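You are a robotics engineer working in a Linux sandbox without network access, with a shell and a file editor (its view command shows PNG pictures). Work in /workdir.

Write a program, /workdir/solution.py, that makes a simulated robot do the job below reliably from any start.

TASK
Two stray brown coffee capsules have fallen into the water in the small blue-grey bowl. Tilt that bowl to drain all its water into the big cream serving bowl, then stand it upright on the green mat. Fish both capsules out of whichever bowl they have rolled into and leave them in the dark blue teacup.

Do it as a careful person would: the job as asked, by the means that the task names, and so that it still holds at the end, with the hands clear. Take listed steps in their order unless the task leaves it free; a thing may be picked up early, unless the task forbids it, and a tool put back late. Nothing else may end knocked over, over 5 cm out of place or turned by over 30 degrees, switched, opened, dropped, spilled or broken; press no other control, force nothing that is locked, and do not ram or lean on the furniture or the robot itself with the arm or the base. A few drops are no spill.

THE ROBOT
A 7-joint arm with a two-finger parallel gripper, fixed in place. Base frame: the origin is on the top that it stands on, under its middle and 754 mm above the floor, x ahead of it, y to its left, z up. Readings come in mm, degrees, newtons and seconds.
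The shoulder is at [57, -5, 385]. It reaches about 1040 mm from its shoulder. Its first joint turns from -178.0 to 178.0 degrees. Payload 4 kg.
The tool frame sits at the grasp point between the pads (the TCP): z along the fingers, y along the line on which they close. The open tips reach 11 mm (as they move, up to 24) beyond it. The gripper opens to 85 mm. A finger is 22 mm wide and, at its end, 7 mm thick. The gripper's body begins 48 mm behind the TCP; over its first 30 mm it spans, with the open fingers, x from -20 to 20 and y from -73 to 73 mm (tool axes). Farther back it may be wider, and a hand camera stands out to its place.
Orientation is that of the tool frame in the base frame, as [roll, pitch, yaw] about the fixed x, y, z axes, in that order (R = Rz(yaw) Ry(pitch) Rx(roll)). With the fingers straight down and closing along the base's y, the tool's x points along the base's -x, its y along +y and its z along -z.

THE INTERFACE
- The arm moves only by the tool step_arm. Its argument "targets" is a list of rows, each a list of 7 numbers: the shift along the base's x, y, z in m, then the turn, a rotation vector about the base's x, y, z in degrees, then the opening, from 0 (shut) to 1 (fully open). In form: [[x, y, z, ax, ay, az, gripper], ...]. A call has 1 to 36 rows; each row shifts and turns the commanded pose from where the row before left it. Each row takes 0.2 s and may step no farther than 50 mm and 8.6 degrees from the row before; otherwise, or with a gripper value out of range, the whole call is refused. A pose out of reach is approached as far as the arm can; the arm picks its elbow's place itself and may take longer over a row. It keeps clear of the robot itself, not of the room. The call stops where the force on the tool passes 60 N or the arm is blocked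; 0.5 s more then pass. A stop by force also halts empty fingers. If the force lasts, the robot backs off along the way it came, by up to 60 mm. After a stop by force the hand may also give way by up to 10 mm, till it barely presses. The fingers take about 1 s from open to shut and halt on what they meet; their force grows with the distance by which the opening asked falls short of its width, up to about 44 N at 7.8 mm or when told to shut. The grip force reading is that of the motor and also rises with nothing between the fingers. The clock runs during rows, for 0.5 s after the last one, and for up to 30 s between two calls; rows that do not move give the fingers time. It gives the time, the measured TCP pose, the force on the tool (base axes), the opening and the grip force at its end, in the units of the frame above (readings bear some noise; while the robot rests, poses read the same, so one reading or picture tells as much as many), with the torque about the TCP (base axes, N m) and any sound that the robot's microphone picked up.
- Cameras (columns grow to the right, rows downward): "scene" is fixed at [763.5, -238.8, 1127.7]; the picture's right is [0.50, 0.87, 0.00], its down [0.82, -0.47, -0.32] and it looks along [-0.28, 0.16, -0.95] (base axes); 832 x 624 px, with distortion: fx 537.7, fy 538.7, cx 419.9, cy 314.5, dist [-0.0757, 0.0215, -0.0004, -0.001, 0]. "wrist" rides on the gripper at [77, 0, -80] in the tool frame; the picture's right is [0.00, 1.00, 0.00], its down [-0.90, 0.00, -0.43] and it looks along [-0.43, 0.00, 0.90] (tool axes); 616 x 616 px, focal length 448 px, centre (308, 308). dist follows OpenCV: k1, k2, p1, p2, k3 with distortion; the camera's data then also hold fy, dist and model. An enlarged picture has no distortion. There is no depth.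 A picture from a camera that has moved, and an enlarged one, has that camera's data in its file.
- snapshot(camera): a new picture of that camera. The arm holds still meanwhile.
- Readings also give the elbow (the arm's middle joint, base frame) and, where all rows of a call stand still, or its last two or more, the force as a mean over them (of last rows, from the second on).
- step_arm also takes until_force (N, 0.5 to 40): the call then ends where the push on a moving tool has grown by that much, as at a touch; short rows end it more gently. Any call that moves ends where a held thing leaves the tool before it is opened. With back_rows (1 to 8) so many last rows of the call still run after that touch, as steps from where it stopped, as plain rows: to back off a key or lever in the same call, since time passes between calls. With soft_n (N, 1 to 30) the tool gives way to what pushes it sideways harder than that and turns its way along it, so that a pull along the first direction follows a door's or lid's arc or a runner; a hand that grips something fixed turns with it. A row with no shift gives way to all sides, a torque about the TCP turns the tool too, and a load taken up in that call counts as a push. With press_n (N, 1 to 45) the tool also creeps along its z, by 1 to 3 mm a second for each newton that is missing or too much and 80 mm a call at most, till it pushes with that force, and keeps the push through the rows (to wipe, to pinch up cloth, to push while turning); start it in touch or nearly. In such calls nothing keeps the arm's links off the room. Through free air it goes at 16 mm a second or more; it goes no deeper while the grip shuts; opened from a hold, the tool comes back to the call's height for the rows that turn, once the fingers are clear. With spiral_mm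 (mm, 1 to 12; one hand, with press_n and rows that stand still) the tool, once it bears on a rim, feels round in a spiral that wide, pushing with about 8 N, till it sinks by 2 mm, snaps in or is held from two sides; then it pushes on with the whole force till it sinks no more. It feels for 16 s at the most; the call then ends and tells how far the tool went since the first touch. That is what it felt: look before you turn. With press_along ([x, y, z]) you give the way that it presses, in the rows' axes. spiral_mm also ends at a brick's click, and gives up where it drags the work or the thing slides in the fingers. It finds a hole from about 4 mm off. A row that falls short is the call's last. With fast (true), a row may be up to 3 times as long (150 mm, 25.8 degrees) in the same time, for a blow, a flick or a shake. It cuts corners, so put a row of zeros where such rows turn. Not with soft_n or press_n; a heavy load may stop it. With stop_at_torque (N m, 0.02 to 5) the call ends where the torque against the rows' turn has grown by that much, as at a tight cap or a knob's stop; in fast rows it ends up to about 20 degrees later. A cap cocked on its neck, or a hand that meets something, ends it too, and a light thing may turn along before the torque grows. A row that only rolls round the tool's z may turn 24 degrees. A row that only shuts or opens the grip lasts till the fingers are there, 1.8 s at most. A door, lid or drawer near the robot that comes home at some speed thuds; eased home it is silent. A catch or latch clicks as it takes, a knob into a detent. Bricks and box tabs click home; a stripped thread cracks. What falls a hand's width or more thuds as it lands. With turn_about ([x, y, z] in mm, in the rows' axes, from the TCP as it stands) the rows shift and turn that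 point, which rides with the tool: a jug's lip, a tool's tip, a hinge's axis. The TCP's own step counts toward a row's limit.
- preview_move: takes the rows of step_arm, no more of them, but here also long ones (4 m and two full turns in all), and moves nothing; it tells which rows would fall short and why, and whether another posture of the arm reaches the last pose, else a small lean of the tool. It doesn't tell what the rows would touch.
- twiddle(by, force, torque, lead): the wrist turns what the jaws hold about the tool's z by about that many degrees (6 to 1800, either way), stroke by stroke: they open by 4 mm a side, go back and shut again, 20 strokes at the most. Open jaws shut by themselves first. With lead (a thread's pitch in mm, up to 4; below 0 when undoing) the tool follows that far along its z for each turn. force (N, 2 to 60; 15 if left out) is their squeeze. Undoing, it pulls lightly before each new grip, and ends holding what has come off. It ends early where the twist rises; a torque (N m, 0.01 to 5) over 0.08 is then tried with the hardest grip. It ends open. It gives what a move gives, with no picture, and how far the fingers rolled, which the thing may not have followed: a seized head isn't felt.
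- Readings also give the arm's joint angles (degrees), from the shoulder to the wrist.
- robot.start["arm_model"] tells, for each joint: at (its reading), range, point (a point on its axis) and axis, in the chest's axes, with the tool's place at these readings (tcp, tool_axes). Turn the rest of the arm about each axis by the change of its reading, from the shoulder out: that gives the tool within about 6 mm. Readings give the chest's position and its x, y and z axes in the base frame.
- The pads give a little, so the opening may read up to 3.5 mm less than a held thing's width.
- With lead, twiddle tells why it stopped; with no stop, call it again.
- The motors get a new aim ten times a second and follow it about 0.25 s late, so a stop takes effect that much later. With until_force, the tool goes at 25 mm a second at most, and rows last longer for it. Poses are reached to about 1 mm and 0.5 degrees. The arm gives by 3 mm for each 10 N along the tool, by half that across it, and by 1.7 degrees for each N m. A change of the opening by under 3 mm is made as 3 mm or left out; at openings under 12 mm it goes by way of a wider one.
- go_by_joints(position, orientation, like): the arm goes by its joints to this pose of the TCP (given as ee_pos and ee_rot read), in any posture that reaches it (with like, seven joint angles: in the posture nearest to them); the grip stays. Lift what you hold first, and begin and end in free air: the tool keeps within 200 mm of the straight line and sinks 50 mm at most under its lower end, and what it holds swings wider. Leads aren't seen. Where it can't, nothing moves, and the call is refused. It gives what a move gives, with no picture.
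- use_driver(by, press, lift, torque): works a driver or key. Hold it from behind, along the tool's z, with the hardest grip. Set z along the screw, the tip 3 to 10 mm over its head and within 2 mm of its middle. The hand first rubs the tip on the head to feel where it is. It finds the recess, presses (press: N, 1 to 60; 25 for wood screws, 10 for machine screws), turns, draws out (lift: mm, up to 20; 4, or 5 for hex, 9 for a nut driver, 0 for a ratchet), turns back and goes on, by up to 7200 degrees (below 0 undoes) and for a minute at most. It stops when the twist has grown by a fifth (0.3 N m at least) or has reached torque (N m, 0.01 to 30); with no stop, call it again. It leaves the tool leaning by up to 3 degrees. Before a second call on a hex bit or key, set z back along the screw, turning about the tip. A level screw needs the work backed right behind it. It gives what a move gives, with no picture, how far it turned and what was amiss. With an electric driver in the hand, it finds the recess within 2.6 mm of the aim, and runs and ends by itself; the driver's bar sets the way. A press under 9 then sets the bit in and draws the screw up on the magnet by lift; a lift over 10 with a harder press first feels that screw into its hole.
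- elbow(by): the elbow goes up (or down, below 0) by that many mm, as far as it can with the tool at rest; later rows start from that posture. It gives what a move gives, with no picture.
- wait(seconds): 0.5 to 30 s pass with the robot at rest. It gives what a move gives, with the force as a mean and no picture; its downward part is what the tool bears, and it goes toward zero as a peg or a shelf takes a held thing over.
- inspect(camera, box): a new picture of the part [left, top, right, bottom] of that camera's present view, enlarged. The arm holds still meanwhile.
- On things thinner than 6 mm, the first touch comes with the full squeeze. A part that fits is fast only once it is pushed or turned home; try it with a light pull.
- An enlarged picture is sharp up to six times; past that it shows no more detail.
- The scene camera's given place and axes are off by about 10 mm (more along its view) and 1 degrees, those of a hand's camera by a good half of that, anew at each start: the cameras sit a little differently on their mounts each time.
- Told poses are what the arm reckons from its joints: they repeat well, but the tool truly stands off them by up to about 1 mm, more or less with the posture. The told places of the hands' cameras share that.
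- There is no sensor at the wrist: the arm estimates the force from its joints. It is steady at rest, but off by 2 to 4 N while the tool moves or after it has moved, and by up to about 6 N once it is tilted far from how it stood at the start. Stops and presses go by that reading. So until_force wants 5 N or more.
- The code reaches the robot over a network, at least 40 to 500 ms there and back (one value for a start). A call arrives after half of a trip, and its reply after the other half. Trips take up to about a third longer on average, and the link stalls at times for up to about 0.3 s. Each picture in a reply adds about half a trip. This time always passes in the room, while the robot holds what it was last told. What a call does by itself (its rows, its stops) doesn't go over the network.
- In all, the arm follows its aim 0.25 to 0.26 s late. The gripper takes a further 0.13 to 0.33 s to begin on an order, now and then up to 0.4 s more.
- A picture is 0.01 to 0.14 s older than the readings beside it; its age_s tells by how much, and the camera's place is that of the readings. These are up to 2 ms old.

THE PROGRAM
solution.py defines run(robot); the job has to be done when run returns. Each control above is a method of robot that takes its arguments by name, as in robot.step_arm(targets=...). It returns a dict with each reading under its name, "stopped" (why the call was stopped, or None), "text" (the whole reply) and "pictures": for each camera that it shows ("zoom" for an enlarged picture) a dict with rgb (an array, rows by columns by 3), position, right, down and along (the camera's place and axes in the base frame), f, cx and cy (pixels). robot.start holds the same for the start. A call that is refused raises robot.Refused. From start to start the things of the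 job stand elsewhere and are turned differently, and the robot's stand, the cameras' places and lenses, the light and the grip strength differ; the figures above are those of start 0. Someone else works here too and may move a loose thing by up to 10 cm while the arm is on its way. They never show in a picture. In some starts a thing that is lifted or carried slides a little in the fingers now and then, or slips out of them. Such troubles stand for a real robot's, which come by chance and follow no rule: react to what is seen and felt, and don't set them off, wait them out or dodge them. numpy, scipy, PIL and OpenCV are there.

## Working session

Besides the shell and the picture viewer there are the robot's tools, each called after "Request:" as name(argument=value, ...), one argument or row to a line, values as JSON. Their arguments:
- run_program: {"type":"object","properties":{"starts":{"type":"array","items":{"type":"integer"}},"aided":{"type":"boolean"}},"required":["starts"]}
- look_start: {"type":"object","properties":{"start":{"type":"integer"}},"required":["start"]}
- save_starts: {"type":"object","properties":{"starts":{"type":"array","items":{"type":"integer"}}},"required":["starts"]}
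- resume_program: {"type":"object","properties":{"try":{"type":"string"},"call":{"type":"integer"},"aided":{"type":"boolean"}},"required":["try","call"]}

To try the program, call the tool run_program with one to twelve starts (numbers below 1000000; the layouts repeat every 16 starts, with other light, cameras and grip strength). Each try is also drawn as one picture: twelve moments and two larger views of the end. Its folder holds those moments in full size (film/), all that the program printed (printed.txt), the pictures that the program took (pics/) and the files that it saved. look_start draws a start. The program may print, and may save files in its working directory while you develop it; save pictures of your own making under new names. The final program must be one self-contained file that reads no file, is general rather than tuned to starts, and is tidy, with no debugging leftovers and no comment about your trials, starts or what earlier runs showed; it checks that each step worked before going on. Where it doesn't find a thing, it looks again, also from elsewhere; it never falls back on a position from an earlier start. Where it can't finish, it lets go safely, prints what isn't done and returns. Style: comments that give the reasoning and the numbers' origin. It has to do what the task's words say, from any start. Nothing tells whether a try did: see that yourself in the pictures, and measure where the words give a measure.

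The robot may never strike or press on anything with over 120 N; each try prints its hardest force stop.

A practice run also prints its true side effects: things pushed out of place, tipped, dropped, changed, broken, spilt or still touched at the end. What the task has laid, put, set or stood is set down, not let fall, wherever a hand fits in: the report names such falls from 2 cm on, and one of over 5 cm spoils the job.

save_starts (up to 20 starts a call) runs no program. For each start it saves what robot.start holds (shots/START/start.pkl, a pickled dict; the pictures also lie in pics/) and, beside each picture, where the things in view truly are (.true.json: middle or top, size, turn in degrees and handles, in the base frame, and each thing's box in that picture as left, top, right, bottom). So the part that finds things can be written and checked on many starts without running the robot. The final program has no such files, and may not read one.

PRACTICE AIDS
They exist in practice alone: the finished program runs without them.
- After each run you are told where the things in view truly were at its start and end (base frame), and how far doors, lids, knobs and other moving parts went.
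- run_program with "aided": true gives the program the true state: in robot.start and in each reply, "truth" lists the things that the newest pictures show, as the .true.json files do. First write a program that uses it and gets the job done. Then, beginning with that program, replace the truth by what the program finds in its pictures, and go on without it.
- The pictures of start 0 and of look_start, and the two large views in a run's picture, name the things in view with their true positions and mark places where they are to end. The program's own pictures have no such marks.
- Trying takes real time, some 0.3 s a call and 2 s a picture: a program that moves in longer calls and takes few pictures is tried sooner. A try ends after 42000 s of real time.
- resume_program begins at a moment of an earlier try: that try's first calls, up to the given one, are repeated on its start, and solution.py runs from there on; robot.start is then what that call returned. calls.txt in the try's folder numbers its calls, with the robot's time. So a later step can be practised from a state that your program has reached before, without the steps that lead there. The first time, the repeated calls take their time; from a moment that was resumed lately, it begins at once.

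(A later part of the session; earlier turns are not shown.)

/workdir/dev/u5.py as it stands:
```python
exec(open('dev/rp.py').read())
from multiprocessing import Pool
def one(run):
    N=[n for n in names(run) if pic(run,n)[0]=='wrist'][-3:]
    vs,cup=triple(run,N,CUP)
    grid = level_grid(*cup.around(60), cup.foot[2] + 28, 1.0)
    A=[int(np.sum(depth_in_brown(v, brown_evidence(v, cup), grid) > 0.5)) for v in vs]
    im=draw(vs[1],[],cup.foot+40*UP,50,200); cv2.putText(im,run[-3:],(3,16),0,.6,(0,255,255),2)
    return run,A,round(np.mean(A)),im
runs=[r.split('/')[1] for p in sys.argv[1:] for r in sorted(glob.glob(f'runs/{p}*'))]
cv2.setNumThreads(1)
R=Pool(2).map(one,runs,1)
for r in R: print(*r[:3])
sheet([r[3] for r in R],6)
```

```bash
cd /workdir && for r in runs/028_* runs/029_*; do echo $r $(wc -l < $r/calls.txt) pics $(ls $r/pics/*.png | wc -l); done; head -c 1500 runs/029_start128/calls.txt; echo; echo ...; sed -n 55,160p runs/029_start128/calls.txt | cut -c1-200
```

```text
runs/028_start118 156 pics 43
runs/028_start119 148 pics 42
runs/028_start120 142 pics 41
runs/028_start121 141 pics 42
runs/028_start122 143 pics 41
runs/028_start123 142 pics 42
runs/029_start124 150 pics 42
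runs/029_start125 140 pics 41
runs/029_start126 141 pics 41
runs/029_start127 141 pics 41
runs/029_start128 155 pics 43
runs/029_start129 141 pics 42
1 8.1 s go_by_joints
2 8.2 s snapshot
3 13.4 s step_arm
4 14.5 s wait
5 14.6 s snapshot
6 17.6 s step_arm
7 18.7 s wait
8 18.7 s snapshot
9 21.7 s step_arm
10 22.8 s wait
11 22.9 s snapshot
12 25.4 s step_arm
13 26.5 s wait
14 26.6 s snapshot
15 28.8 s step_arm
16 29.9 s wait
17 29.9 s snapshot
18 31.9 s step_arm
19 33.0 s wait
20 33.1 s snapshot
21 35.4 s step_arm
22 36.5 s wait
23 36.5 s snapshot
24 39.0 s step_arm
25 40.0 s wait
26 40.1 s snapshot
27 42.6 s go_by_joints
28 42.7 s snapshot
29 47.4 s step_arm
30 48.7 s step_arm
31 48.8 s snapshot
32 52.5 s step_arm
33 54.1 s step_arm
34 56.6 s step_arm
35 59.9 s step_arm
36 60.0 s snapshot
37 60.1 s snapshot
38 66.6 s step_arm
39 66.6 s snapshot
40 66.8 s snapshot
41 69.2 s step_arm
42 73.4 s step_arm
43 75.8 s step_arm
44 78.8 s step_arm
45 81.9 s step_arm
46 85.0 s step_arm
47 89.1 s step_arm
48 92.2 s wait
49 94.2 s step_arm
50 96.7 s step_arm
51 99.1 s step_arm
52 99.2 s snapshot
53 99.3 s snapshot
54 104.6 s step_arm
55 108.0 s step_arm
56 108.1 s snapshot
57 108.2 s snapshot
58 110.9 s step_arm
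59 114.2 s step_arm
60 115.5 s step_arm
61 116.9 s step_arm
62 117.9 s step_arm
63 121.5 s step_arm
64 122.3 s go_by_joints
65 122.4 s snapshot
66 127.2 s step_arm
67 128.2 s wait
68 128.3 s snapshot
69 131.4 s step_arm
70 132.5 s wait
71 132.6 s snapshot
72 135.6 s step_arm
73 136.7 s wait
74 136.8 s snapshot
75 140.7 s step_arm
76 141.8 s wait
77 141.8 s snapshot
78 144.8 s step_arm
79 145.9 s wait
80 145.9 s snapshot
81 148.9
...
55 108.0 s step_arm
56 108.1 s snapshot
57 108.2 s snapshot
58 110.9 s step_arm
59 114.2 s step_arm
60 115.5 s step_arm
61 116.9 s step_arm
62 117.9 s step_arm
63 121.5 s step_arm
64 122.3 s go_by_joints
65 122.4 s snapshot
66 127.2 s step_arm
67 128.2 s wait
68 128.3 s snapshot
69 131.4 s step_arm
70 132.5 s wait
71 132.6 s snapshot
72 135.6 s step_arm
73 136.7 s wait
74 136.8 s snapshot
75 140.7 s step_arm
76 141.8 s wait
77 141.8 s snapshot
78 144.8 s step_arm
79 145.9 s wait
80 145.9 s snapshot
81 148.9 s step_arm
82 150.0 s wait
83 150.1 s snapshot
84 157.8 s step_arm
85 160.0 s step_arm
86 160.8 s step_arm
87 163.6 s step_arm
88 165.9 s step_arm
89 168.0 s step_arm
90 169.4 s step_arm
91 170.4 s step_arm
92 174.8 s step_arm
93 174.9 s snapshot
94 176.7 s step_arm
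95 180.2 s step_arm
96 181.4 s step_arm
97 182.5 s step_arm
98 183.8 s step_arm
99 185.3 s step_arm
100 186.8 s step_arm
101 189.6 s step_arm
102 190.7 s wait
103 190.7 s snapshot
104 193.5 s step_arm
105 194.6 s wait
106 194.6 s snapshot
107 197.4 s step_arm
108 198.4 s wait
109 198.5 s snapshot
110 201.5 s step_arm
111 202.6 s wait
112 202.7 s snapshot
113 205.6 s step_arm
114 206.7 s wait
115 206.7 s snapshot
116 209.7 s step_arm
117 210.7 s wait
118 210.8 s snapshot
119 214.6 s step_arm
120 215.6 s wait
121 215.7 s snapshot
122 218.6 s step_arm
123 219.7 s wait
124 219.8 s snapshot
125 222.5 s step_arm
126 223.6 s wait
127 223.7 s snapshot
128 226.2 s step_arm
129 227.2 s step_arm
130 230.0 s step_arm
131 232.4 s step_arm
132 233.9 s step_arm
133 235.3 s step_arm
134 236.5 s step_arm
135 241.0 s step_arm
136 241.1 s snapshot
137 243.1 s step_arm
138 245.9 s step_arm
139 247.1 s step_arm
140 248.1 s step_arm
141 248.9 s step_arm
142 250.5 s step_arm
143 252.0 s step_arm
144 254.7 s step_arm
145 255.8 s wait
146 255.9 s snapshot
147 258.6 s step_arm
148 259.7 s wait
149 259.8 s snapshot
150 262.7 s step_arm
151 263.7 s wait
152 263.8 s snapshot
153 268.5 s step_arm
154 270.2 s go_by_joints
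155 270.3 s snapshot
```

```bash
cd /workdir && sed -n 640,1000p solution.py
```

```text
        # Beside the flange the pads lie on the body, which makes the hand narrower in the cup.
        # With the flange on top they meet it early, and need not go so deep.
        axis = capsule.axis @ rot
        aim = np.array([-3 * axis[0], 0, 6 * min(axis[2], 0) - tip_reach(30)])
        # How far the tips pass the capsule's middle, and how far off-centre they may be:
        # the pads are 22 wide, and the narrowest opening clears the flange by 4.5.
        for depth, ahead, aside in product((13, 10, 7, 4), (0, -5, 5), (0, -4, 4)):
            place = posture + (13 - depth) ** 2 / 6 + 2 * abs(ahead) + 0.8 * abs(aside)
            if place >= best_cost:
                continue
            tcp = capsule.centre + rot @ (aim + [ahead, aside, depth])
            shut = tcp + hand_points(28) @ rot.T
            if not in_reach(tcp, rot) or (room_shut := gap(fixed, shut)) <= 1:
                continue
            place += 1.5 * max(1 - gap(loose, shut), 0)
            for opening, points in coming.items():
                points = tcp + points @ rot.T
                room = min(gap(fixed, points), room_shut)
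                cost = (place + (62 - opening) ** 2 / 60 + 3 * max(4 - room, 0)
                        + 3 * max(3 - gap(loose, points), 0))
                if room > 1 and cost < best_cost:
                    best, best_cost = (tcp, rot, opening), cost
    return best


def plan_release(held, opening, cup, fixed, inside):
    """The tool pose that brings a held capsule (tool frame) lowest in the cup on a way straight
    down, with the opened hand clear of the fixed things and of the capsules inside."""
    best, best_cost = None, np.inf
    hand = hand_points(round(opening))
    flange, end = np.split(held.edges, 2)
    load = np.vstack([hand, flange, end, (flange + end) / 2])
    # A capsule reaches 23 from its middle and may sit 8 off in the fingers: only within 6
    # of the cup's middle does it surely miss the rim.
    for lean, roll, aside in product(range(0, 51, 4), range(-90, 91, 30), (0, -6, 6)):
        rot = hand_at(cup.foot, lean, roll)
        posture = 0.1 * lean + 0.03 * abs(roll) + 0.2 * abs(aside)
        base = cup.foot + aside * flat(heading(rot[:, 0])) - rot @ held.centre
        for height in range(74, 22, -2):
            tcp = base + UP * height
            points = tcp + load @ rot.T
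            if gap([cup], points) < 2 or gap(inside, points) < 1 or gap(fixed, points) < 6:
                break
            if height + posture < best_cost and in_reach(tcp, rot):
                best, best_cost = (tcp, rot), height + posture
    if best is None:
        raise Mishap("the hand has no room at the teacup")
    return best


# ---------------------------------------------------------------- holding the small bowl
WALL_OPENING = 34.0         # 14 of play on either side of the wall
PINCH = tip_reach(7) * UP   # between the tips when they are shut on the wall (tool frame)
CARRY_HEIGHT = 190.0        # of the rim over the table: the foot is 30 over the serving bowl
LOADED_OVERHANG = 640.0     # with the wrist 700 out, the shoulder cannot lift the full bowl
# Rings round the rim, the foot of the wall and the base, from the rim's middle.
BOWL_OUTSIDE = np.vstack([radius * RIM_SPOKES + z * UP for radius, z in
                          ((85, 0), (81, -19), (76, -38), (66, -52), (56, -60), (28, -60))])


@dataclass(frozen=True)
class Hold:
    """The held bowl in the tool frame: its rim's middle, and its axes (x to the lip, z up)."""
    middle: np.ndarray
    axes: np.ndarray
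    slide: float = 0.0      # toward the tips, since it was taken

    def tool_pose(self, middle, axes):
        rot = axes @ self.axes.T
        return middle - rot @ self.middle, rot


def planned_hold():
    """The wall pinched a quarter turn from the lip, so that no water runs over the hand and
    the camera ends up on top. With under 26 of wall between the pads, the full bowl pries a
    weak grip open. So the tips go as deep as they can hold, 5 past the bend at the wall's
    foot, which leaves 20 to spare. Across that bend the pads lean by 20."""
    rot = turn("z", 180) @ turn("x", -20) @ HAND_DOWN
    tcp = np.array([0.0, -68.0, -44.0]) - rot @ PINCH
    return Hold(-rot.T @ tcp, rot.T)


def bowl_grasp(bowl, others):
    """The tool pose to take the bowl: on its left as the robot sees it, or as near that as
    there is room. Its near side is too close to the base for the wrist."""
    for swing in sorted(range(-100, 41, 10), key=abs):
        way = heading(bowl.foot - SHOULDER) + 180 + swing
        tcp, rot = planned_hold().tool_pose(bowl.rim, turn("z", way))
        # The outer tip comes within 8 of the table; other vessels may be about as near.
        if (in_reach(tcp, rot) and in_reach(tcp - 70 * rot[:, 2], rot)
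                and gap(others, tcp + hand_points(WALL_OPENING) @ rot.T) > 7):
            return tcp, rot
    raise Unfinished("the hand has no room at the small bowl")


def measure_hold(views, tcp, rot, width):
    """How the bowl sits now. Between flat pads it can shift two ways, sag and swivel."""
    planned = planned_hold()
    spokes = RIM_SPOKES @ planned.axes.T

    def moved(x):
        # Flat between the pads, the wall reads 4. More than that is its slant, over the 30
        # between its contacts or what a slide has left of them. As planned it reads 7.
        sag = np.degrees((width - 4) / np.minimum(46 - x[:, 1], 30) - (7 - 4) / 30)
        turns = turn("xy", np.column_stack([sag, x[:, 2]]))
        shifted = planned.middle + x[:, :2] @ [[1, 0, 0], [0, 0, 1]]
        return PINCH + np.einsum("nij,nj->ni", turns, shifted - PINCH), turns

    def score(x):
        middles, turns = moved(x)
        middles, outward = tcp + middles @ rot.T, spokes @ np.swapaxes(turns, 1, 2) @ rot.T
        total = 0.0
        for view in views:
            pixel = view.pixel_size(middles[0])
            inner, outer = (view.sample(view.whiteness, middles[:, None] + outward * (
                SMALL.radius + GLARE * pixel + side * (1 + pixel))) for side in (-1, 1))
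            total = total + np.nansum(np.tanh(np.maximum(inner - outer, 0) / 4), axis=1)
        # Where the pictures leave it open, prefer the hold as planned.
        return total - 2 * norm(x / [10, 15, 4])

    x, _ = best_fit(score, [(-20, 20), (-4, 32), (-25, 25)], 60, 40)
    middles, turns = moved(x[None])
    return Hold(middles[0], turns[0] @ planned.axes, x[1])


def overhang(pose):
    """How far out from the shoulder the wrist stands, on the level."""
    return norm(shoulder_to_wrist(*pose)[:2])


def pour_pose(hold, serving, tilt, room):
    """The tool pose that holds the lip over the serving bowl at this tilt: as low as keeps
    that much room between the bowls, for a short stream, but not under the big one's rim."""
    outward = heading(serving.foot - SHOULDER)
    # The wrist can stay 150 short of the lip. If that is not enough, pour into the near half.
    nearer = np.clip(norm((serving.foot - SHOULDER)[:2]) - 150 - LOADED_OVERHANG, 0, 65)
    poses = []
    # Pouring to the right and a little toward the robot keeps the wrist at mid-range and
    # off the laid part of the table. Swing from that only as far as the load demands.
    for swing in sorted(range(-30, 61, 3), key=abs):
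        way = outward - 115 + swing
        axes = turn("z", way) @ turn("y", tilt)
        # The stream lands about 40 beyond the lip, and so within 70 of the middle.
        lip = serving.rim + (15 - 0.4 * nearer) * flat(way) - nearer * flat(outward)
        middle = lip - SMALL.radius * axes[:, 0]
        while gap([serving], middle + BOWL_OUTSIDE @ axes.T) < room:
            middle += 2 * UP
        poses.append(hold.tool_pose(middle, axes))
        if overhang(poses[-1]) <= LOADED_OVERHANG:
            break
    pose = min(poses, key=overhang)
    if not in_reach(*pose):
        raise Unfinished("the serving bowl is out of reach")
    return pose


# ---------------------------------------------------------------- the arm
# Paces, as mm and degrees for each row of 0.2 s.
BRISK = (40, 7)             # an empty hand, just under the limits of a row
STEADY = (25, 5)            # with something dry in the hand
GENTLE = (12, 3)            # with water, which stands 20 under the rim, and close to things
POURING = (10, 1.3)
CREEPING = (2.5, 1)         # leaving or meeting a support
TOUCH = 6.0                 # N; the force reading is off by up to 4 on the move
TRAVEL_HEIGHT = GLASS_HEIGHT + 25   # of the TCP over the table, so that the tips are clear


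class Arm:
    """The robot's controls in terms of poses, with a watch on what the hand holds."""

    def __init__(self, robot):
        self.robot = robot
        self.reading = robot.start
        self.tcp, self.rot = self.measured_pose()       # as commanded
        self.opening = OPEN_WIDTH
        self.mounts = {"wrist": np.zeros(6), "scene": np.zeros(6)}
        self.trail = []     # the poses since the held thing was taken; empty if there is none

    def measured_pose(self):
        return np.array(self.reading["ee_pos"], float), turn("xyz", self.reading["ee_rot"])

    @property
    def width(self):
        return self.reading["grip_width"]

    @property
    def gripping(self):
        # Shut on nothing, the motor pushes as well, but the pads meet.
        return self.reading["finger_force"] > 8 and self.width > 2

    def look(self, camera):
        picture = self.robot.snapshot(camera=camera)["pictures"][camera]
        return View(camera, picture, self.mounts[camera])

    def step(self, motion, count, **options):
        """Runs so many equal rows, and tells why they were stopped, if they were."""
        row = [float(x) for x in (*motion, self.opening / OPEN_WIDTH)]
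        for done in range(0, count, 36):
            self.reading = self.robot.step_arm(targets=[row] * min(count - done, 36), **options)
            if self.reading["stopped"]:
                self.tcp, self.rot = self.measured_pose()
                break
        return self.reading["stopped"]

    def grip(self, opening):
        self.opening = opening
        self.step(np.zeros(6), 1)

    def hold_on(self):
        self.trail = [(self.tcp, self.rot)]

    def let_go(self, opening):
        self.trail = []
        self.grip(opening)

    def check_grip(self):
        if self.trail and not self.gripping:
            self.step(np.zeros(6), 2)       # one reading may catch the fingers settling
            if not self.gripping:
                self.trail = []
                raise Dropped("it slipped out of the fingers")

    def move(self, tcp, rot, pace=BRISK, to_touch=False):
        """Goes straight to a pose. With to_touch it ends at a touch, and tells if it did."""
        shift = tcp - self.tcp
        twist = twist_between(self.rot, rot)
        if norm(shift) < 0.5 and norm(twist) < 0.3:
            return False
        count = int(np.ceil(max(norm(shift) / pace[0], norm(twist) / pace[1])))
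        self.tcp, self.rot = tcp, rot
        stopped = self.step(np.r_[shift / 1000, twist] / count, count,
                            **({"until_force": TOUCH} if to_touch else {}))
        self.check_grip()
        if stopped and not to_touch:
            raise Mishap(f"the arm was {stopped}")
        # Loaded and far out, the arm lags by up to 10. More is a pose not reached.
        reached, turned = self.measured_pose()
        if norm(reached - self.tcp) > 15 or norm(twist_between(self.rot, turned)) > 4:
            self.tcp, self.rot = reached, turned
            raise Mishap("the arm fell short of a pose")
        if self.trail:
            self.trail.append((self.tcp, self.rot))
        return bool(stopped)

    def feel(self, tcp, rot, pace=GENTLE):
        return self.move(tcp, rot, pace, to_touch=True)

    def draw_back(self, distance):
        self.move(*within_reach(self.tcp - distance * self.rot[:, 2], self.rot), STEADY)

    def travel(self, tcp, rot, pace=BRISK, height=TRAVEL_HEIGHT):
        """Goes to a pose by way of a height that clears the tableware."""
        height += TABLE_GUESS
        if norm(tcp - self.tcp) > 20 or angle_between(self.rot[:, 0], rot[:, 0]) > 20:
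            start, end = (np.array([*p[:2], max(p[2], height)]) for p in (self.tcp, tcp))
            self.move(*within_reach(start, self.rot), pace)
            # The short way round may run the last joint into its stop: turn through mid-range.
            if angle_between(self.rot[:, 0], rot[:, 0]) > 120:
                middle = (start + end) / 2
                self.move(*within_reach(middle, hand_at(middle, 0, 0)), pace)
            self.move(*within_reach(end, rot), pace)
        self.move(tcp, rot, pace)

    def look_at(self, target, distance, lean=0, roll=0):
        """A picture from the hand, leaning as asked or as nearly so as the arm reaches."""
        self.travel(*within_reach(target, hand_at(target, lean, roll),
                                  CAMERA_IN_TOOL + distance * SIGHT_IN_TOOL))
        self.robot.wait(seconds=0.5)        # the picture is older than the pose beside it
        return self.look("wrist")

    def park(self):
        """High and to the right, out of the scene camera's way, with all joints mid-range."""
        place = SHOULDER + 475 * flat(-44)
        if self.tcp[2] < place[2] - 50:
            self.travel(place, hand_at(place, 0, 0))
        self.reading = self.robot.go_by_joints(
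            position=place.tolist(), like=[-44, 20, 0, 85, 0, 75, 0],
            orientation=Rotation.from_matrix(hand_at(place, 0, 0)).as_euler("xyz", True).tolist())
        self.tcp, self.rot = self.measured_pose()


# ---------------------------------------------------------------- the job
# Rolls of the hand for a look into a vessel, and for a second look if that showed nothing.
SIDES, OTHER_SIDES = (70, 0, -70), (95, 35, -35, -95)


class Job:
    def __init__(self, robot):
        self.arm = Arm(robot)
        self.table = TABLE_GUESS
        self.vessels = {}       # by kind, as last seen
        self.mat = None         # the middle of its top
        self.scene = None       # the last scene picture with the arm parked
        self.tidy_scene = None  # such a picture from before any capsule was carried
        self.bare_spot = None   # where the small bowl stood: nothing else stands there
        self.hold = None        # how the small bowl sits in the hand
        self.drained = False
        self.count = 0          # of the capsules in the teacup
        self.in_cup = []        # the one that lies there, for the next to be laid beside or on
        self.tried = []         # the fingers' lines in the attempts at the present capsule

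    @property
    def bowl_on_mat(self):
        # Within 35 of the middle, its foot is on the mat with 15 to spare.
        return self.drained and norm(self.vessels[SMALL].foot - self.mat) < 35

    def undone(self):
        steps = {"draining the small bowl": self.drained,
                 "standing it on the mat": self.bowl_on_mat,
                 "putting both capsules into the teacup": self.count == 2}
        return [step for step, done in steps.items() if not done]

    def work(self):
        self.survey()
        # With no mishap this takes three rounds: the bowl and each capsule.
        for _ in range(16):
            try:
                if self.bowl_on_mat:
                    self.move_capsule()
                else:
                    self.move_bowl()
            except Mishap as mishap:
                print(f"While {self.undone()[0]}: {mishap}.")
                if isinstance(mishap, Dropped) and not self.drained:
                    print("Its water may have been spilt, and a spill is not made good.")
                self.free_hand()
                if isinstance(mishap, Lost):
                    self.look_over()
            if not self.undone():
                self.look_over()        # clears the hand, and shows whether the bowl has stayed
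                if not self.undone():
                    return
        raise Unfinished("too many attempts failed")

    def free_hand(self):
        """Puts what is held back where it was taken, the way it came, and goes up."""
        arm = self.arm
        if arm.trail:
            (tcp, rot), *later = arm.trail
            # It may have slid down in the fingers, so feel for the last 40.
            way = [(tcp + 40 * UP, rot)] + [pose for pose in later if pose[0][2] > tcp[2] + 40]
            for pose in reversed(way):
                with suppress(Mishap):      # the pose before a missed one is an easier one
                    arm.move(*pose, GENTLE)
            arm.feel(tcp, rot, CREEPING)
        arm.let_go(np.clip(arm.width + 6, WALL_OPENING, OPEN_WIDTH))
        arm.draw_back(np.clip(self.table + TRAVEL_HEIGHT - arm.tcp[2], 0, 100))

    # ------------------------------------------------------------ looking
    def overviews(self):
        """The table from the scene camera, and then from the hand at several places."""
        self.arm.park()
        self.scene = self.arm.look("scene")
        yield self.scene
        for reach, way in ((400, -15), (700, -15), (700, 10), (450, 20), (350, 45)):
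            yield self.arm.look_at(SHOULDER * [1, 1, 0] + reach * flat(way), 520)

    def look_over(self):
        """Finds the mat and the three vessels anew."""
        mat, found = None, {}
        for view in self.overviews():
```

```bash
cd /workdir && sed -n 1000,1280p solution.py
```

```text
        for view in self.overviews():
            mat = find_mat(view, self.table) if mat is None else mat
            for kind in (SMALL, SERVING, CUP):
                found[kind] = found.get(kind) or find_vessel(view, kind, self.table)
            if mat is not None and all(found.values()):
                self.mat = mat
                self.vessels = {kind: sighting.vessel for kind, sighting in found.items()}
                return list(found.values())
        missing = [kind.name for kind in found if not found[kind]] + ["mat"] * (mat is None)
        raise Unfinished("not found standing on the table: " + ", ".join(missing))

    def survey(self):
        """Calibrates the cameras on the three rims, seen from near and far and from all sides."""
        for _ in range(3):
            sightings = self.look_over()
            small, serving, cup = (self.vessels[kind].rim for kind in (SMALL, SERVING, CUP))
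            between = (serving + cup) / 2
            for pose in ((small, 320, 0, 70), (small, 260, 10, 0), (small, 320, 0, -70),
                         (between, 460, 25, -50), (serving, 360, 45, 0), (cup, 280, 40, 0),
                         (between, 460, 25, 50), ((small + serving + cup) / 3, 520, 25, 0)):
                view = self.arm.look_at(*pose)
                # Before calibration the scene camera's places are off by up to 45.
                for kind, vessel in self.vessels.items():
                    if found := find_vessel(view, kind, self.table, vessel.around(70), 0.6):
                        sightings.append(found)
            while len(sightings) >= 12:
                mounts, table, misfits = calibrate(sightings)
                if max(misfits) < 1.2:
                    self.arm.mounts, self.table = mounts, table
                    self.look_over()
                    self.tidy_scene, self.bare_spot = self.scene, self.vessels[SMALL].foot
                    return
                # Rims are round to under 1. One that fits worse was mistaken, or moved meanwhile.
                del sightings[np.argmax(misfits)]
        raise Unfinished("the pictures of the rims do not agree")

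    def still_there(self, view, kind):
        """Updates a vessel's place, and tells if it is the old one within what a grasp can bear."""
        old = self.vessels[kind]
        floor = self.mat[2] if norm(old.foot - self.mat) < MAT_SIZE[1] / 2 else self.table
        # Someone may have moved it by up to 100.
        found = find_vessel(view, kind, floor, old.around(110))
        if not found:
            raise Lost(f"the {kind.name} was not where it had been seen")
        self.vessels[kind] = found.vessel
        return norm(found.vessel.foot[:2] - old.foot[:2]) < 5

    def look_into(self, kind, rolls):
        """Pictures into a vessel from several sides. They also tell its exact place."""
        self.arm.opening = OPEN_WIDTH       # takes the fingers out of the picture
        for _ in range(3):
            rim, views = self.vessels[kind].rim, []
            # Begin on the side where the camera is now.
            side = 1 if self.arm.rot[:, 0] @ flat(heading(rim - SHOULDER) + 90) > 0 else -1
            for roll in rolls:
                views.append(self.arm.look_at(rim - 30 * UP, LOOK_DISTANCE, roll=side * roll))
                # The first picture may correct the place; the others must agree with it.
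                if not self.still_there(views[-1], kind) and len(views) > 1:
                    break
            else:
                return views
        raise Mishap(f"the {kind.name} was not seen at rest")

    # ------------------------------------------------------------ the small bowl
    def move_bowl(self):
        self.take_bowl()
        if not self.drained:
            self.drain()
        self.stand_bowl()

    def take_bowl(self):
        arm, self.hold = self.arm, planned_hold()
        for _ in range(4):
            tcp, rot = bowl_grasp(self.vessels[SMALL], [self.vessels[SERVING], self.vessels[CUP]])
            arm.opening = WALL_OPENING
            # From 70 back the tips are 40 over the rim, and the camera sees most of it.
            arm.travel(tcp - 70 * rot[:, 2], rot)
            if self.still_there(arm.look("wrist"), SMALL):
                break
        else:
            raise Mishap("the small bowl was not seen at rest")
        tcp, rot = self.hold.tool_pose(self.vessels[SMALL].rim, rot @ self.hold.axes)
        if arm.feel(tcp, rot):
            raise Mishap("the fingers met something on their way to the small bowl")
        arm.grip(0)
        if not arm.gripping or arm.width > 11:      # across its bend the wall reads 6 to 9
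            raise Mishap("the fingers missed the small bowl's wall")
        arm.hold_on()
        arm.move(tcp + 15 * UP, rot, CREEPING)
        arm.move(tcp + (CARRY_HEIGHT - SMALL.height) * UP, rot, GENTLE)
        self.check_hold()
        if self.hold.slide > 10:        # half of what the hold has to spare
            raise Mishap("the small bowl slid down in the fingers")

    def carry(self, middle, way, pace=GENTLE, to_touch=False):
        """Brings the held bowl level, with its rim's middle there and its lip that way."""
        return self.arm.move(*self.hold.tool_pose(middle, turn("z", way)), pace, to_touch)

    def check_hold(self):
        """Measures the hold anew. The bowl must be level, for the scene camera to see its rim."""
        views = [self.arm.look("scene"), self.arm.look("wrist")]
        self.hold = measure_hold(views, *self.arm.measured_pose(), self.arm.width)
        return views

    def tilt_bowl(self, tilts, room, pace):
        for tilt in tilts:
            self.arm.move(*pour_pose(self.hold, self.vessels[SERVING], tilt, room), pace)

    def line_up(self, clear):
        """Brings the level bowl over the serving bowl as that stands now. With the tool at the
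        pose given as clear, the scene camera sees all of the big rim."""
        for _ in range(4):
            self.tilt_bowl([0], 32, GENTLE)
            serving = self.vessels[SERVING]
            arcs = [trace_rim(view, serving, SERVING.radius) for view in self.check_hold()]
            # The arm hides much of it. Its arcs in both pictures must add up to more than the
            # half circle that chance edges may make.
            if sum(a.share for a in arcs if norm(a.vessel.foot - serving.foot) < 10) > 0.55:
                return
            self.arm.move(*clear, GENTLE)
            if self.still_there(self.arm.look("scene"), SERVING):
                self.tilt_bowl([0], 32, GENTLE)
                return
        raise Mishap("the serving bowl was not seen at rest")

    def drain(self):
        lifted = self.arm.tcp, self.arm.rot
        for _ in range(3):
            self.line_up(lifted)
            hold = self.hold
            # Water starts to run at 12 to 25 and the wall is level at 77. The last step and
            # the pause let the rest run off. The room left is more than one slide takes up.
            self.tilt_bowl([10, 20, 30, 45, 60, 75, 92], 24, POURING)
            self.arm.robot.wait(seconds=2.5)
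            self.tilt_bowl([60, 30, 0], 40, STEADY)
            self.check_hold()
            # If it has not swivelled in the fingers, its wall was tipped past level.
            self.drained = angle_between(hold.axes[:, 2], self.hold.axes[:, 2]) < 10
            if self.drained:
                return
        raise Mishap("the small bowl did not follow the hand")

    def stand_bowl(self):
        arm = self.arm
        # The hand ends on the mat's right front, away from the tall glasses behind it.
        way = heading(self.mat - SHOULDER) + 50
        # By way of the bare spot the bowl passes over the least tableware.
        self.carry(self.bare_spot + CARRY_HEIGHT * UP, way + 70, STEADY)
        self.carry(self.mat + CARRY_HEIGHT * UP, way, STEADY)
        self.check_hold()
        self.carry(self.mat + (SMALL.height + 22) * UP, way, GENTLE)
        if not self.carry(self.mat + (SMALL.height - 20) * UP, way, CREEPING, to_touch=True):
            raise Mishap("the mat was not felt under the bowl")
        arm.let_go(WALL_OPENING)
        arm.draw_back(100)
        self.look_over()
        self.tidy_scene = self.scene

    # ------------------------------------------------------------ the capsules
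    def move_capsule(self):
        held = self.fish_capsule(SIDES) or self.pick_up_stray() or self.fish_capsule(OTHER_SIDES)
        if held:
            self.put_in_cup(held)
        views, before = self.look_into(CUP, SIDES if held else OTHER_SIDES), self.count
        self.count = count_capsules(views, self.vessels[CUP])
        self.in_cup = capsules_in(views, self.vessels[CUP], 1) if self.count == 1 else []
        if self.count <= before:
            if not held:
                raise Unfinished("a capsule was not found")
            raise Mishap("the capsule was not seen in the teacup")

    def fish_capsule(self, rolls):
        """Lifts a capsule out of a bowl and returns it in the tool frame, or None."""
        arm = self.arm
        for kind in sorted((SMALL, SERVING), key=lambda k: norm(self.vessels[k].foot - arm.tcp)):
            views = self.look_into(kind, rolls)
            bowl = self.vessels[kind]
            capsules = capsules_in(views, bowl, 2)
            if not capsules and kind is SERVING:
                # On restless water they drift between the pictures; the last one must do.
                capsules = capsules_in(views[-1:], bowl, 2)
            # The one farther from the wall comes first, unless the other lies on top of it.
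            capsules.sort(key=lambda c: norm((c.centre - bowl.foot)[:2]) - 2 * c.centre[2])
            fixed = [bowl, Surroundings(self.mat)] if kind is SMALL else [bowl]
            for capsule in capsules:
                grasp = plan_grasp(capsule, grasp_postures(capsule, self.tried), fixed,
                                   set(capsules) - {capsule})
                if grasp:
                    return self.take_capsule(capsule, grasp, afloat=kind is SERVING)
            if capsules:
                raise Mishap("the hand had no room at the capsules")
        return None

    def pick_up_stray(self):
        """Lifts a capsule that has fallen on the table and returns it as held, or None."""
        self.look_over()
        for place in new_patches(self.tidy_scene, self.scene, self.table):
            vessels = self.vessels.values()
            if all(norm((place - v.foot)[:2]) > v.kind.radius for v in vessels):
                capsule = Capsule(place, -UP)       # however it lies, the fingers square it up
                grasp = plan_grasp(capsule, grasp_postures(capsule, self.tried), vessels, [])
                if grasp:
                    return self.take_capsule(capsule, grasp, afloat=False)
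        return None

    def take_capsule(self, capsule, grasp, afloat):
        arm, rot = self.arm, grasp[1]
        self.tried.append(rot[:, 1])
        capsule = self.reach_for(capsule, grasp, afloat)
        # At 26 the squeeze on its body, 30 wide, is mild, and fingers that slip off the flange
        # still catch it. Its narrow end needs 22.
        for opening in (26, 22):
            arm.grip(opening)
            if arm.gripping:
                break
        else:
            raise Mishap("the fingers missed the capsule")
        arm.hold_on()
        held = Capsule((capsule.centre - arm.tcp) @ rot * [1, 0, 1], capsule.axis @ rot)
        arm.draw_back(90)
        self.tried = []
        return held

    def reach_for(self, capsule, grasp, afloat):
        """Brings the fingers round a capsule, wherever it drifts, and returns it as last seen."""
        arm, bowl, drifting = self.arm, self.vessels[SERVING], False
        # From 100 back the tips are over the rims, and from 45 back still over the capsules.
        # The last look, with the fingers down, leaves it the least time to drift on.
        for back, go in ((100, arm.travel), (45, arm.feel), (0, arm.feel)):
            tcp, rot, arm.opening = grasp
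            touched = go(*within_reach(tcp - back * rot[:, 2], rot))
            if touched and norm(tcp - arm.tcp) > 8:
                raise Mishap("the hand met something on its way to the capsule")
            if touched or back == 0 and not drifting:
                return capsule
            if afloat:
                view = arm.look("wrist")
                drifting = drifting or not lies_there(view, bowl, capsule)
            if drifting:
                capsule = track_capsule(view, bowl, capsule)
                grasp = plan_grasp(capsule, [(0, rot)], [bowl], [])
                if not grasp:
                    raise Mishap("the capsule drifted to where the hand had no room")
        arm.feel(grasp[0], rot)
        return capsule

    def put_in_cup(self, held):
        arm = self.arm
        for _ in range(3):
            rim = self.vessels[CUP].rim
            arm.travel(*within_reach(rim, hand_at(rim, 0, 0), PAST_THE_LOAD), STEADY)
            if self.still_there(arm.look("wrist"), CUP):
                break
        else:
            raise Mishap("the teacup was not seen at rest")
        cup = self.vessels[CUP]
        opening = arm.width + 5     # the pads give by up to 3.5
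        tcp, rot = plan_release(held, opening, cup, [self.vessels[SERVING]], self.in_cup)
        arm.move(*within_reach(np.array([*tcp[:2], cup.rim[2] + 65]), rot), STEADY)
        arm.feel(tcp, rot)
        # Stopped with its middle well over the rim, it might roll off outside.
        if (arm.tcp + rot @ held.centre)[2] > cup.rim[2] + 14:
            raise Mishap("the capsule did not go into the teacup")
        arm.let_go(opening)
        # Sliding down, it may wedge its flange between the pads. From 12 higher on, the cup has
        # room for an opening wider than its longest diagonal, which is 40.6.
        arm.feel(arm.tcp + 12 * UP, rot)
        arm.grip(max(opening, 42))
        arm.move(*within_reach(arm.tcp + 60 * UP, rot), GENTLE)


def run(robot):
    job = Job(robot)
    try:
        job.work()
    except Exception as trouble:    # whatever the cause, nothing may be left hanging in the hand
        print(f"Stopped: {trouble}. Not done: {'; '.join(job.undone()) or 'the last check'}.")
        try:
            job.free_hand()
        except (Unfinished, robot.Refused) as hindrance:
            print(f"The hand could not be freed: {hindrance}.")
```

Request:
run_program(
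  starts=[130,131,132,133],
)

```text
start 130: the program ran to its end; ended at 302 s after 149 calls; force stops 0; side effects: none; picture: runs/030_start130/film.png
truly, at the start (base frame, mm): washing-up bowl middle [462.0, -28.0, 26.0], turned -3.0 degrees; serving bowl middle [912.0, -69.0, 46.0], turned -107.0 degrees; table mat top [342.0, 230.0, 2.0], turned -3.0 degrees; coffee capsule middle [482.0, -29.0, 33.0], turned 12.0 degrees; teacup middle [784.0, 173.0, 27.0], turned -71.0 degrees; coffee capsule middle [441.0, -27.0, 33.0], turned -27.0 degrees; blueberry middle [530.0, 143.0, 6.0], turned 157.0 degrees; redcurrant middle [554.0, 141.0, 5.0], turned -163.0 degrees; redcurrant middle [519.0, 164.0, 5.0], turned 117.0 degrees; blueberry middle [543.0, 163.0, 6.0], turned -123.0 degrees; berry dish middle [543.0, 163.0, 6.0], turned -3.0 degrees; blueberry middle [567.0, 161.0, 6.0], turned -3.0 degrees; blueberry middle [532.0, 184.0, 6.0], turned 77.0 degrees; redcurrant middle [556.0, 183.0, 5.0], turned 37.0 degrees
truly, at the end (base frame, mm): washing-up bowl middle [343.0, 229.0, 32.0], turned -90.0 degrees; serving bowl middle [912.0, -69.0, 46.0], turned -107.0 degrees; table mat top [342.0, 230.0, 2.0], turned -3.0 degrees; coffee capsule middle [794.0, 195.0, 44.0], turned 39.0 degrees; teacup middle [784.0, 173.0, 27.0], turned -71.0 degrees; coffee capsule middle [776.0, 185.0, 16.0], turned -143.0 degrees
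truly, parts that move: clip jar clasp turns from 0 (shut) to 140 (open) degrees: 0 at the start, 0 to 0 on the way, 0 at the end; clip jar lid turns from 0 (shut) to 215 (open) degrees: -0 at the start, -0 to -0 on the way, -0 at the end

start 131: the program ran to its end; ended at 240 s after 141 calls; force stops 0; side effects: none; picture: runs/030_start131/film.png
truly, at the start (base frame, mm): washing-up bowl middle [401.0, -7.0, 30.0], turned -3.0 degrees; serving bowl middle [718.0, -32.0, 49.0], turned 87.0 degrees; table mat top [278.0, 249.0, 5.0], turned -3.0 degrees; coffee capsule middle [421.0, -8.0, 30.0], turned -25.0 degrees; teacup middle [761.0, 181.0, 30.0], turned -174.0 degrees; coffee capsule middle [381.0, -6.0, 30.0], turned -22.0 degrees; blueberry middle [467.0, 165.0, 9.0], turned 157.0 degrees
truly, at the end (base frame, mm): washing-up bowl middle [275.0, 251.0, 36.0], turned -82.0 degrees; serving bowl middle [718.0, -32.0, 49.0], turned 87.0 degrees; table mat top [278.0, 249.0, 5.0], turned -3.0 degrees; coffee capsule middle [792.0, 184.0, 47.0], turned 176.0 degrees; teacup middle [762.0, 181.0, 30.0], turned -174.0 degrees; coffee capsule middle [769.0, 178.0, 20.0], turned 163.0 degrees
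truly, parts that move: clip jar clasp turns from 0 (shut) to 140 (open) degrees: 0 at the start, 0 to 0 on the way, 0 at the end; clip jar lid turns from 0 (shut) to 215 (open) degrees: -0 at the start, -0 to -0 on the way, -0 at the end

start 132: the program ran to its end; ended at 362 s after 206 calls; force stops 0; side effects: none; picture: runs/030_start132/film.png
truly, at the start (base frame, mm): washing-up bowl middle [480.0, 39.0, 23.0], turned 7.0 degrees; serving bowl middle [876.0, 72.0, 42.0], turned 8.0 degrees; table mat top [317.0, 272.0, -2.0], turned 7.0 degrees; coffee capsule middle [500.0, 41.0, 26.0], turned -16.0 degrees; teacup middle [760.0, 252.0, 23.0], turned 6.0 degrees; coffee capsule middle [460.0, 36.0, 26.0], turned -13.0 degrees
truly, at the end (base frame, mm): washing-up bowl middle [317.0, 276.0, 29.0], turned -83.0 degrees; serving bowl middle [876.0, 72.0, 42.0], turned 8.0 degrees; table mat top [317.0, 272.0, -2.0], turned 7.0 degrees; coffee capsule middle [742.0, 249.0, 13.0], turned 151.0 degrees; teacup middle [760.0, 252.0, 23.0], turned 6.0 degrees; coffee capsule middle [743.0, 251.0, 42.0], turned 83.0 degrees; teaspoon middle [669.0, 282.0, 0.0], turned 101.0 degrees; sugar bowl lid middle [778.0, 420.0, 68.0], turned 7.0 degrees; teaspoon middle [624.0, 277.0, 0.0], turned 97.0 degrees; sugar bowl middle [778.0, 420.0, 25.0], turned 7.0 degrees; milk jug middle [646.0, 430.0, 42.0], turned -13.0 degrees; blueberry middle [551.0, 243.0, 3.0], turned 7.0 degrees; redcurrant middle [537.0, 263.0, 2.0], turned 47.0 degrees; redcurrant middle [542.0, 221.0, 2.0], turned -153.0 degrees; blueberry middle [527.0, 241.0, 3.0], turned -113.0 degrees; berry dish middle [527.0, 241.0, 3.0], turned 7.0 degrees
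truly, parts that move: clip jar clasp turns from 0 (shut) to 140 (open) degrees: 0 at the start, 0 to 0 on the way, 0 at the end; clip jar lid turns from 0 (shut) to 215 (open) degrees: -0 at the start, -0 to -0 on the way, -0 at the end
While putting both capsules into the teacup: the capsule was not seen in the teacup.
Stopped: a capsule was not found. Not done: putting both capsules into the teacup.

start 133: the program ran to its end; ended at 278 s after 156 calls; force stops 0; side effects: none; picture: runs/030_start133/film.png
truly, at the start (base frame, mm): washing-up bowl middle [469.0, -7.0, 28.0], turned 0.0 degrees; serving bowl middle [739.0, 4.0, 47.0], turned 0.0 degrees; table mat top [333.0, 242.0, 3.0], turned 0.0 degrees; coffee capsule middle [489.0, -7.0, 31.0], turned -22.0 degrees; teacup middle [801.0, 210.0, 28.0], turned 92.0 degrees; coffee capsule middle [449.0, -8.0, 31.0], turned -21.0 degrees
truly, at the end (base frame, mm): washing-up bowl middle [333.0, 242.0, 34.0], turned -88.0 degrees; serving bowl middle [739.0, 4.0, 47.0], turned 0.0 degrees; table mat top [333.0, 242.0, 3.0], turned 0.0 degrees; coffee capsule middle [793.0, 201.0, 20.0], turned -23.0 degrees; teacup middle [800.0, 209.0, 28.0], turned 93.0 degrees; coffee capsule middle [818.0, 204.0, 35.0], turned 173.0 degrees
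truly, parts that move: clip jar clasp turns from 0 (shut) to 140 (open) degrees: 0 at the start, 0 to 0 on the way, 0 at the end; clip jar lid turns from 0 (shut) to 215 (open) degrees: -0 at the start, -0 to -0 on the way, -0 at the end; lighter trigger slides from 0 (shut) to 9 (open) mm: -0 at the start, -0 to -0 on the way, -0 at the end
```

```bash
cd /workdir && cat dev/rp.py; cat dev/last.py; cat dev/mk.sh; ls src; python3 dev/u5.py 030; ls runs/030_start132/pics | grep png | tr '\n' ' '
```

```text
# loads the pictures of an unhooked run, and calibrates as the program does
exec(open('dev/common.py').read())
import os
from PIL import Image
def pic(run,name):
    f=glob.glob(f'runs/{run}/pics/{int(name):03d}_*.png')[0]; d=json.load(open(f[:-4]+'.json'))
    d={k:(np.array(v) if isinstance(v,list) else v) for k,v in d.items()}
    d['rgb']=np.array(Image.open(f).convert('RGB')); return ('scene' if 'scene' in f else 'wrist'),d
def names(run): return sorted({int(os.path.basename(f)[:3]) for f in glob.glob(f'runs/{run}/pics/*.png')}-{0})
def calib(run):
    fn=f'runs/{run}/cal.pkl'
    if not os.path.exists(fn):
        N=names(run); k=[i for i,n in enumerate(N) if pic(run,n)[0]=='scene'][1]; V=[View(*pic(run,n),Z6) for n in N[:k]]
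        S=[next(f for v in V if (f:=find_vessel(v,k,-5))) for k in (SMALL,SERVING,CUP)]; O=list(S)
        for v in V[-8:]:
            O+=[f for g in S if (f:=find_vessel(v,g.vessel.kind,-5,g.vessel.around(70),.6))]
        while True:
            m,t,w=calibrate(O)
            if max(w)<1.2: break
            del O[np.argmax(w)]
        pickle.dump((m,t),open(fn,'wb'))
    return pickle.load(open(fn,'rb'))
def view(run,n):
    m,t=calib(run); c,p=pic(run,n); return View(c,p,m[c])
def triple(run,ns,kind):
    m,t=calib(run); vs=[view(run,n) for n in ns]
    return vs,find_vessel(vs[-1],kind,t+6*(kind is SMALL)).vessel
# the last N wrist pictures of a run
import sys,glob,cv2,numpy as np
F=sorted(glob.glob(f'runs/{sys.argv[1]}/pics/*_wrist.png'))[-int(sys.argv[2]):]; o=[]
for f in F:
    im=cv2.resize(cv2.imread(f),(320,320),interpolation=cv2.INTER_AREA); cv2.putText(im,f.split('/')[-1][:3],(5,20),0,.6,(0,255,255),2); o.append(im)
c=5
while len(o)%c: o.append(o[0]*0)
cv2.imwrite('dev/b.png',np.vstack([np.hstack(o[i:i+c]) for i in range(0,len(o),c)]))
cd /workdir; cat src/*.py $@ > solution.py; python3 -c "import solution"
10_base.py
20_rims.py
25_capsules.py
28_hand.py
30_hold.py
40_arm.py
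50_job.py
030_start130 [1094, 1598, 1710] 1467
030_start131 [1255, 1982, 2254] 1830
030_start132 [1303, 1227, 1216] 1249
030_start133 [2109, 1609, 1633] 1784
000_scene.png 000_wrist.png 003_scene.png 007_wrist.png 011_wrist.png 014_wrist.png 018_wrist.png 021_wrist.png 025_wrist.png 029_wrist.png 032_wrist.png 035_scene.png 039_wrist.png 046_scene.png 047_wrist.png 050_scene.png 051_wrist.png 068_scene.png 069_wrist.png 073_scene.png 074_wrist.png 084_scene.png 088_wrist.png 091_wrist.png 095_wrist.png 098_wrist.png 102_wrist.png 105_wrist.png 109_wrist.png 111_wrist.png 119_wrist.png 131_wrist.png 134_wrist.png 138_wrist.png 141_wrist.png 145_wrist.png 148_wrist.png 152_wrist.png 154_wrist.png 161_wrist.png 172_wrist.png 175_wrist.png 178_wrist.png 183_wrist.png 186_wrist.png 189_wrist.png 192_wrist.png 196_wrist.png 199_wrist.png 202_scene.png 205_wrist.png 208_wrist.png 211_wrist.png 215_wrist.png 218_wrist.png 221_wrist.png 224_wrist.png 228_wrist.png 231_wrist.png 234_wrist.png 237_wrist.png 241_wrist.png 
```

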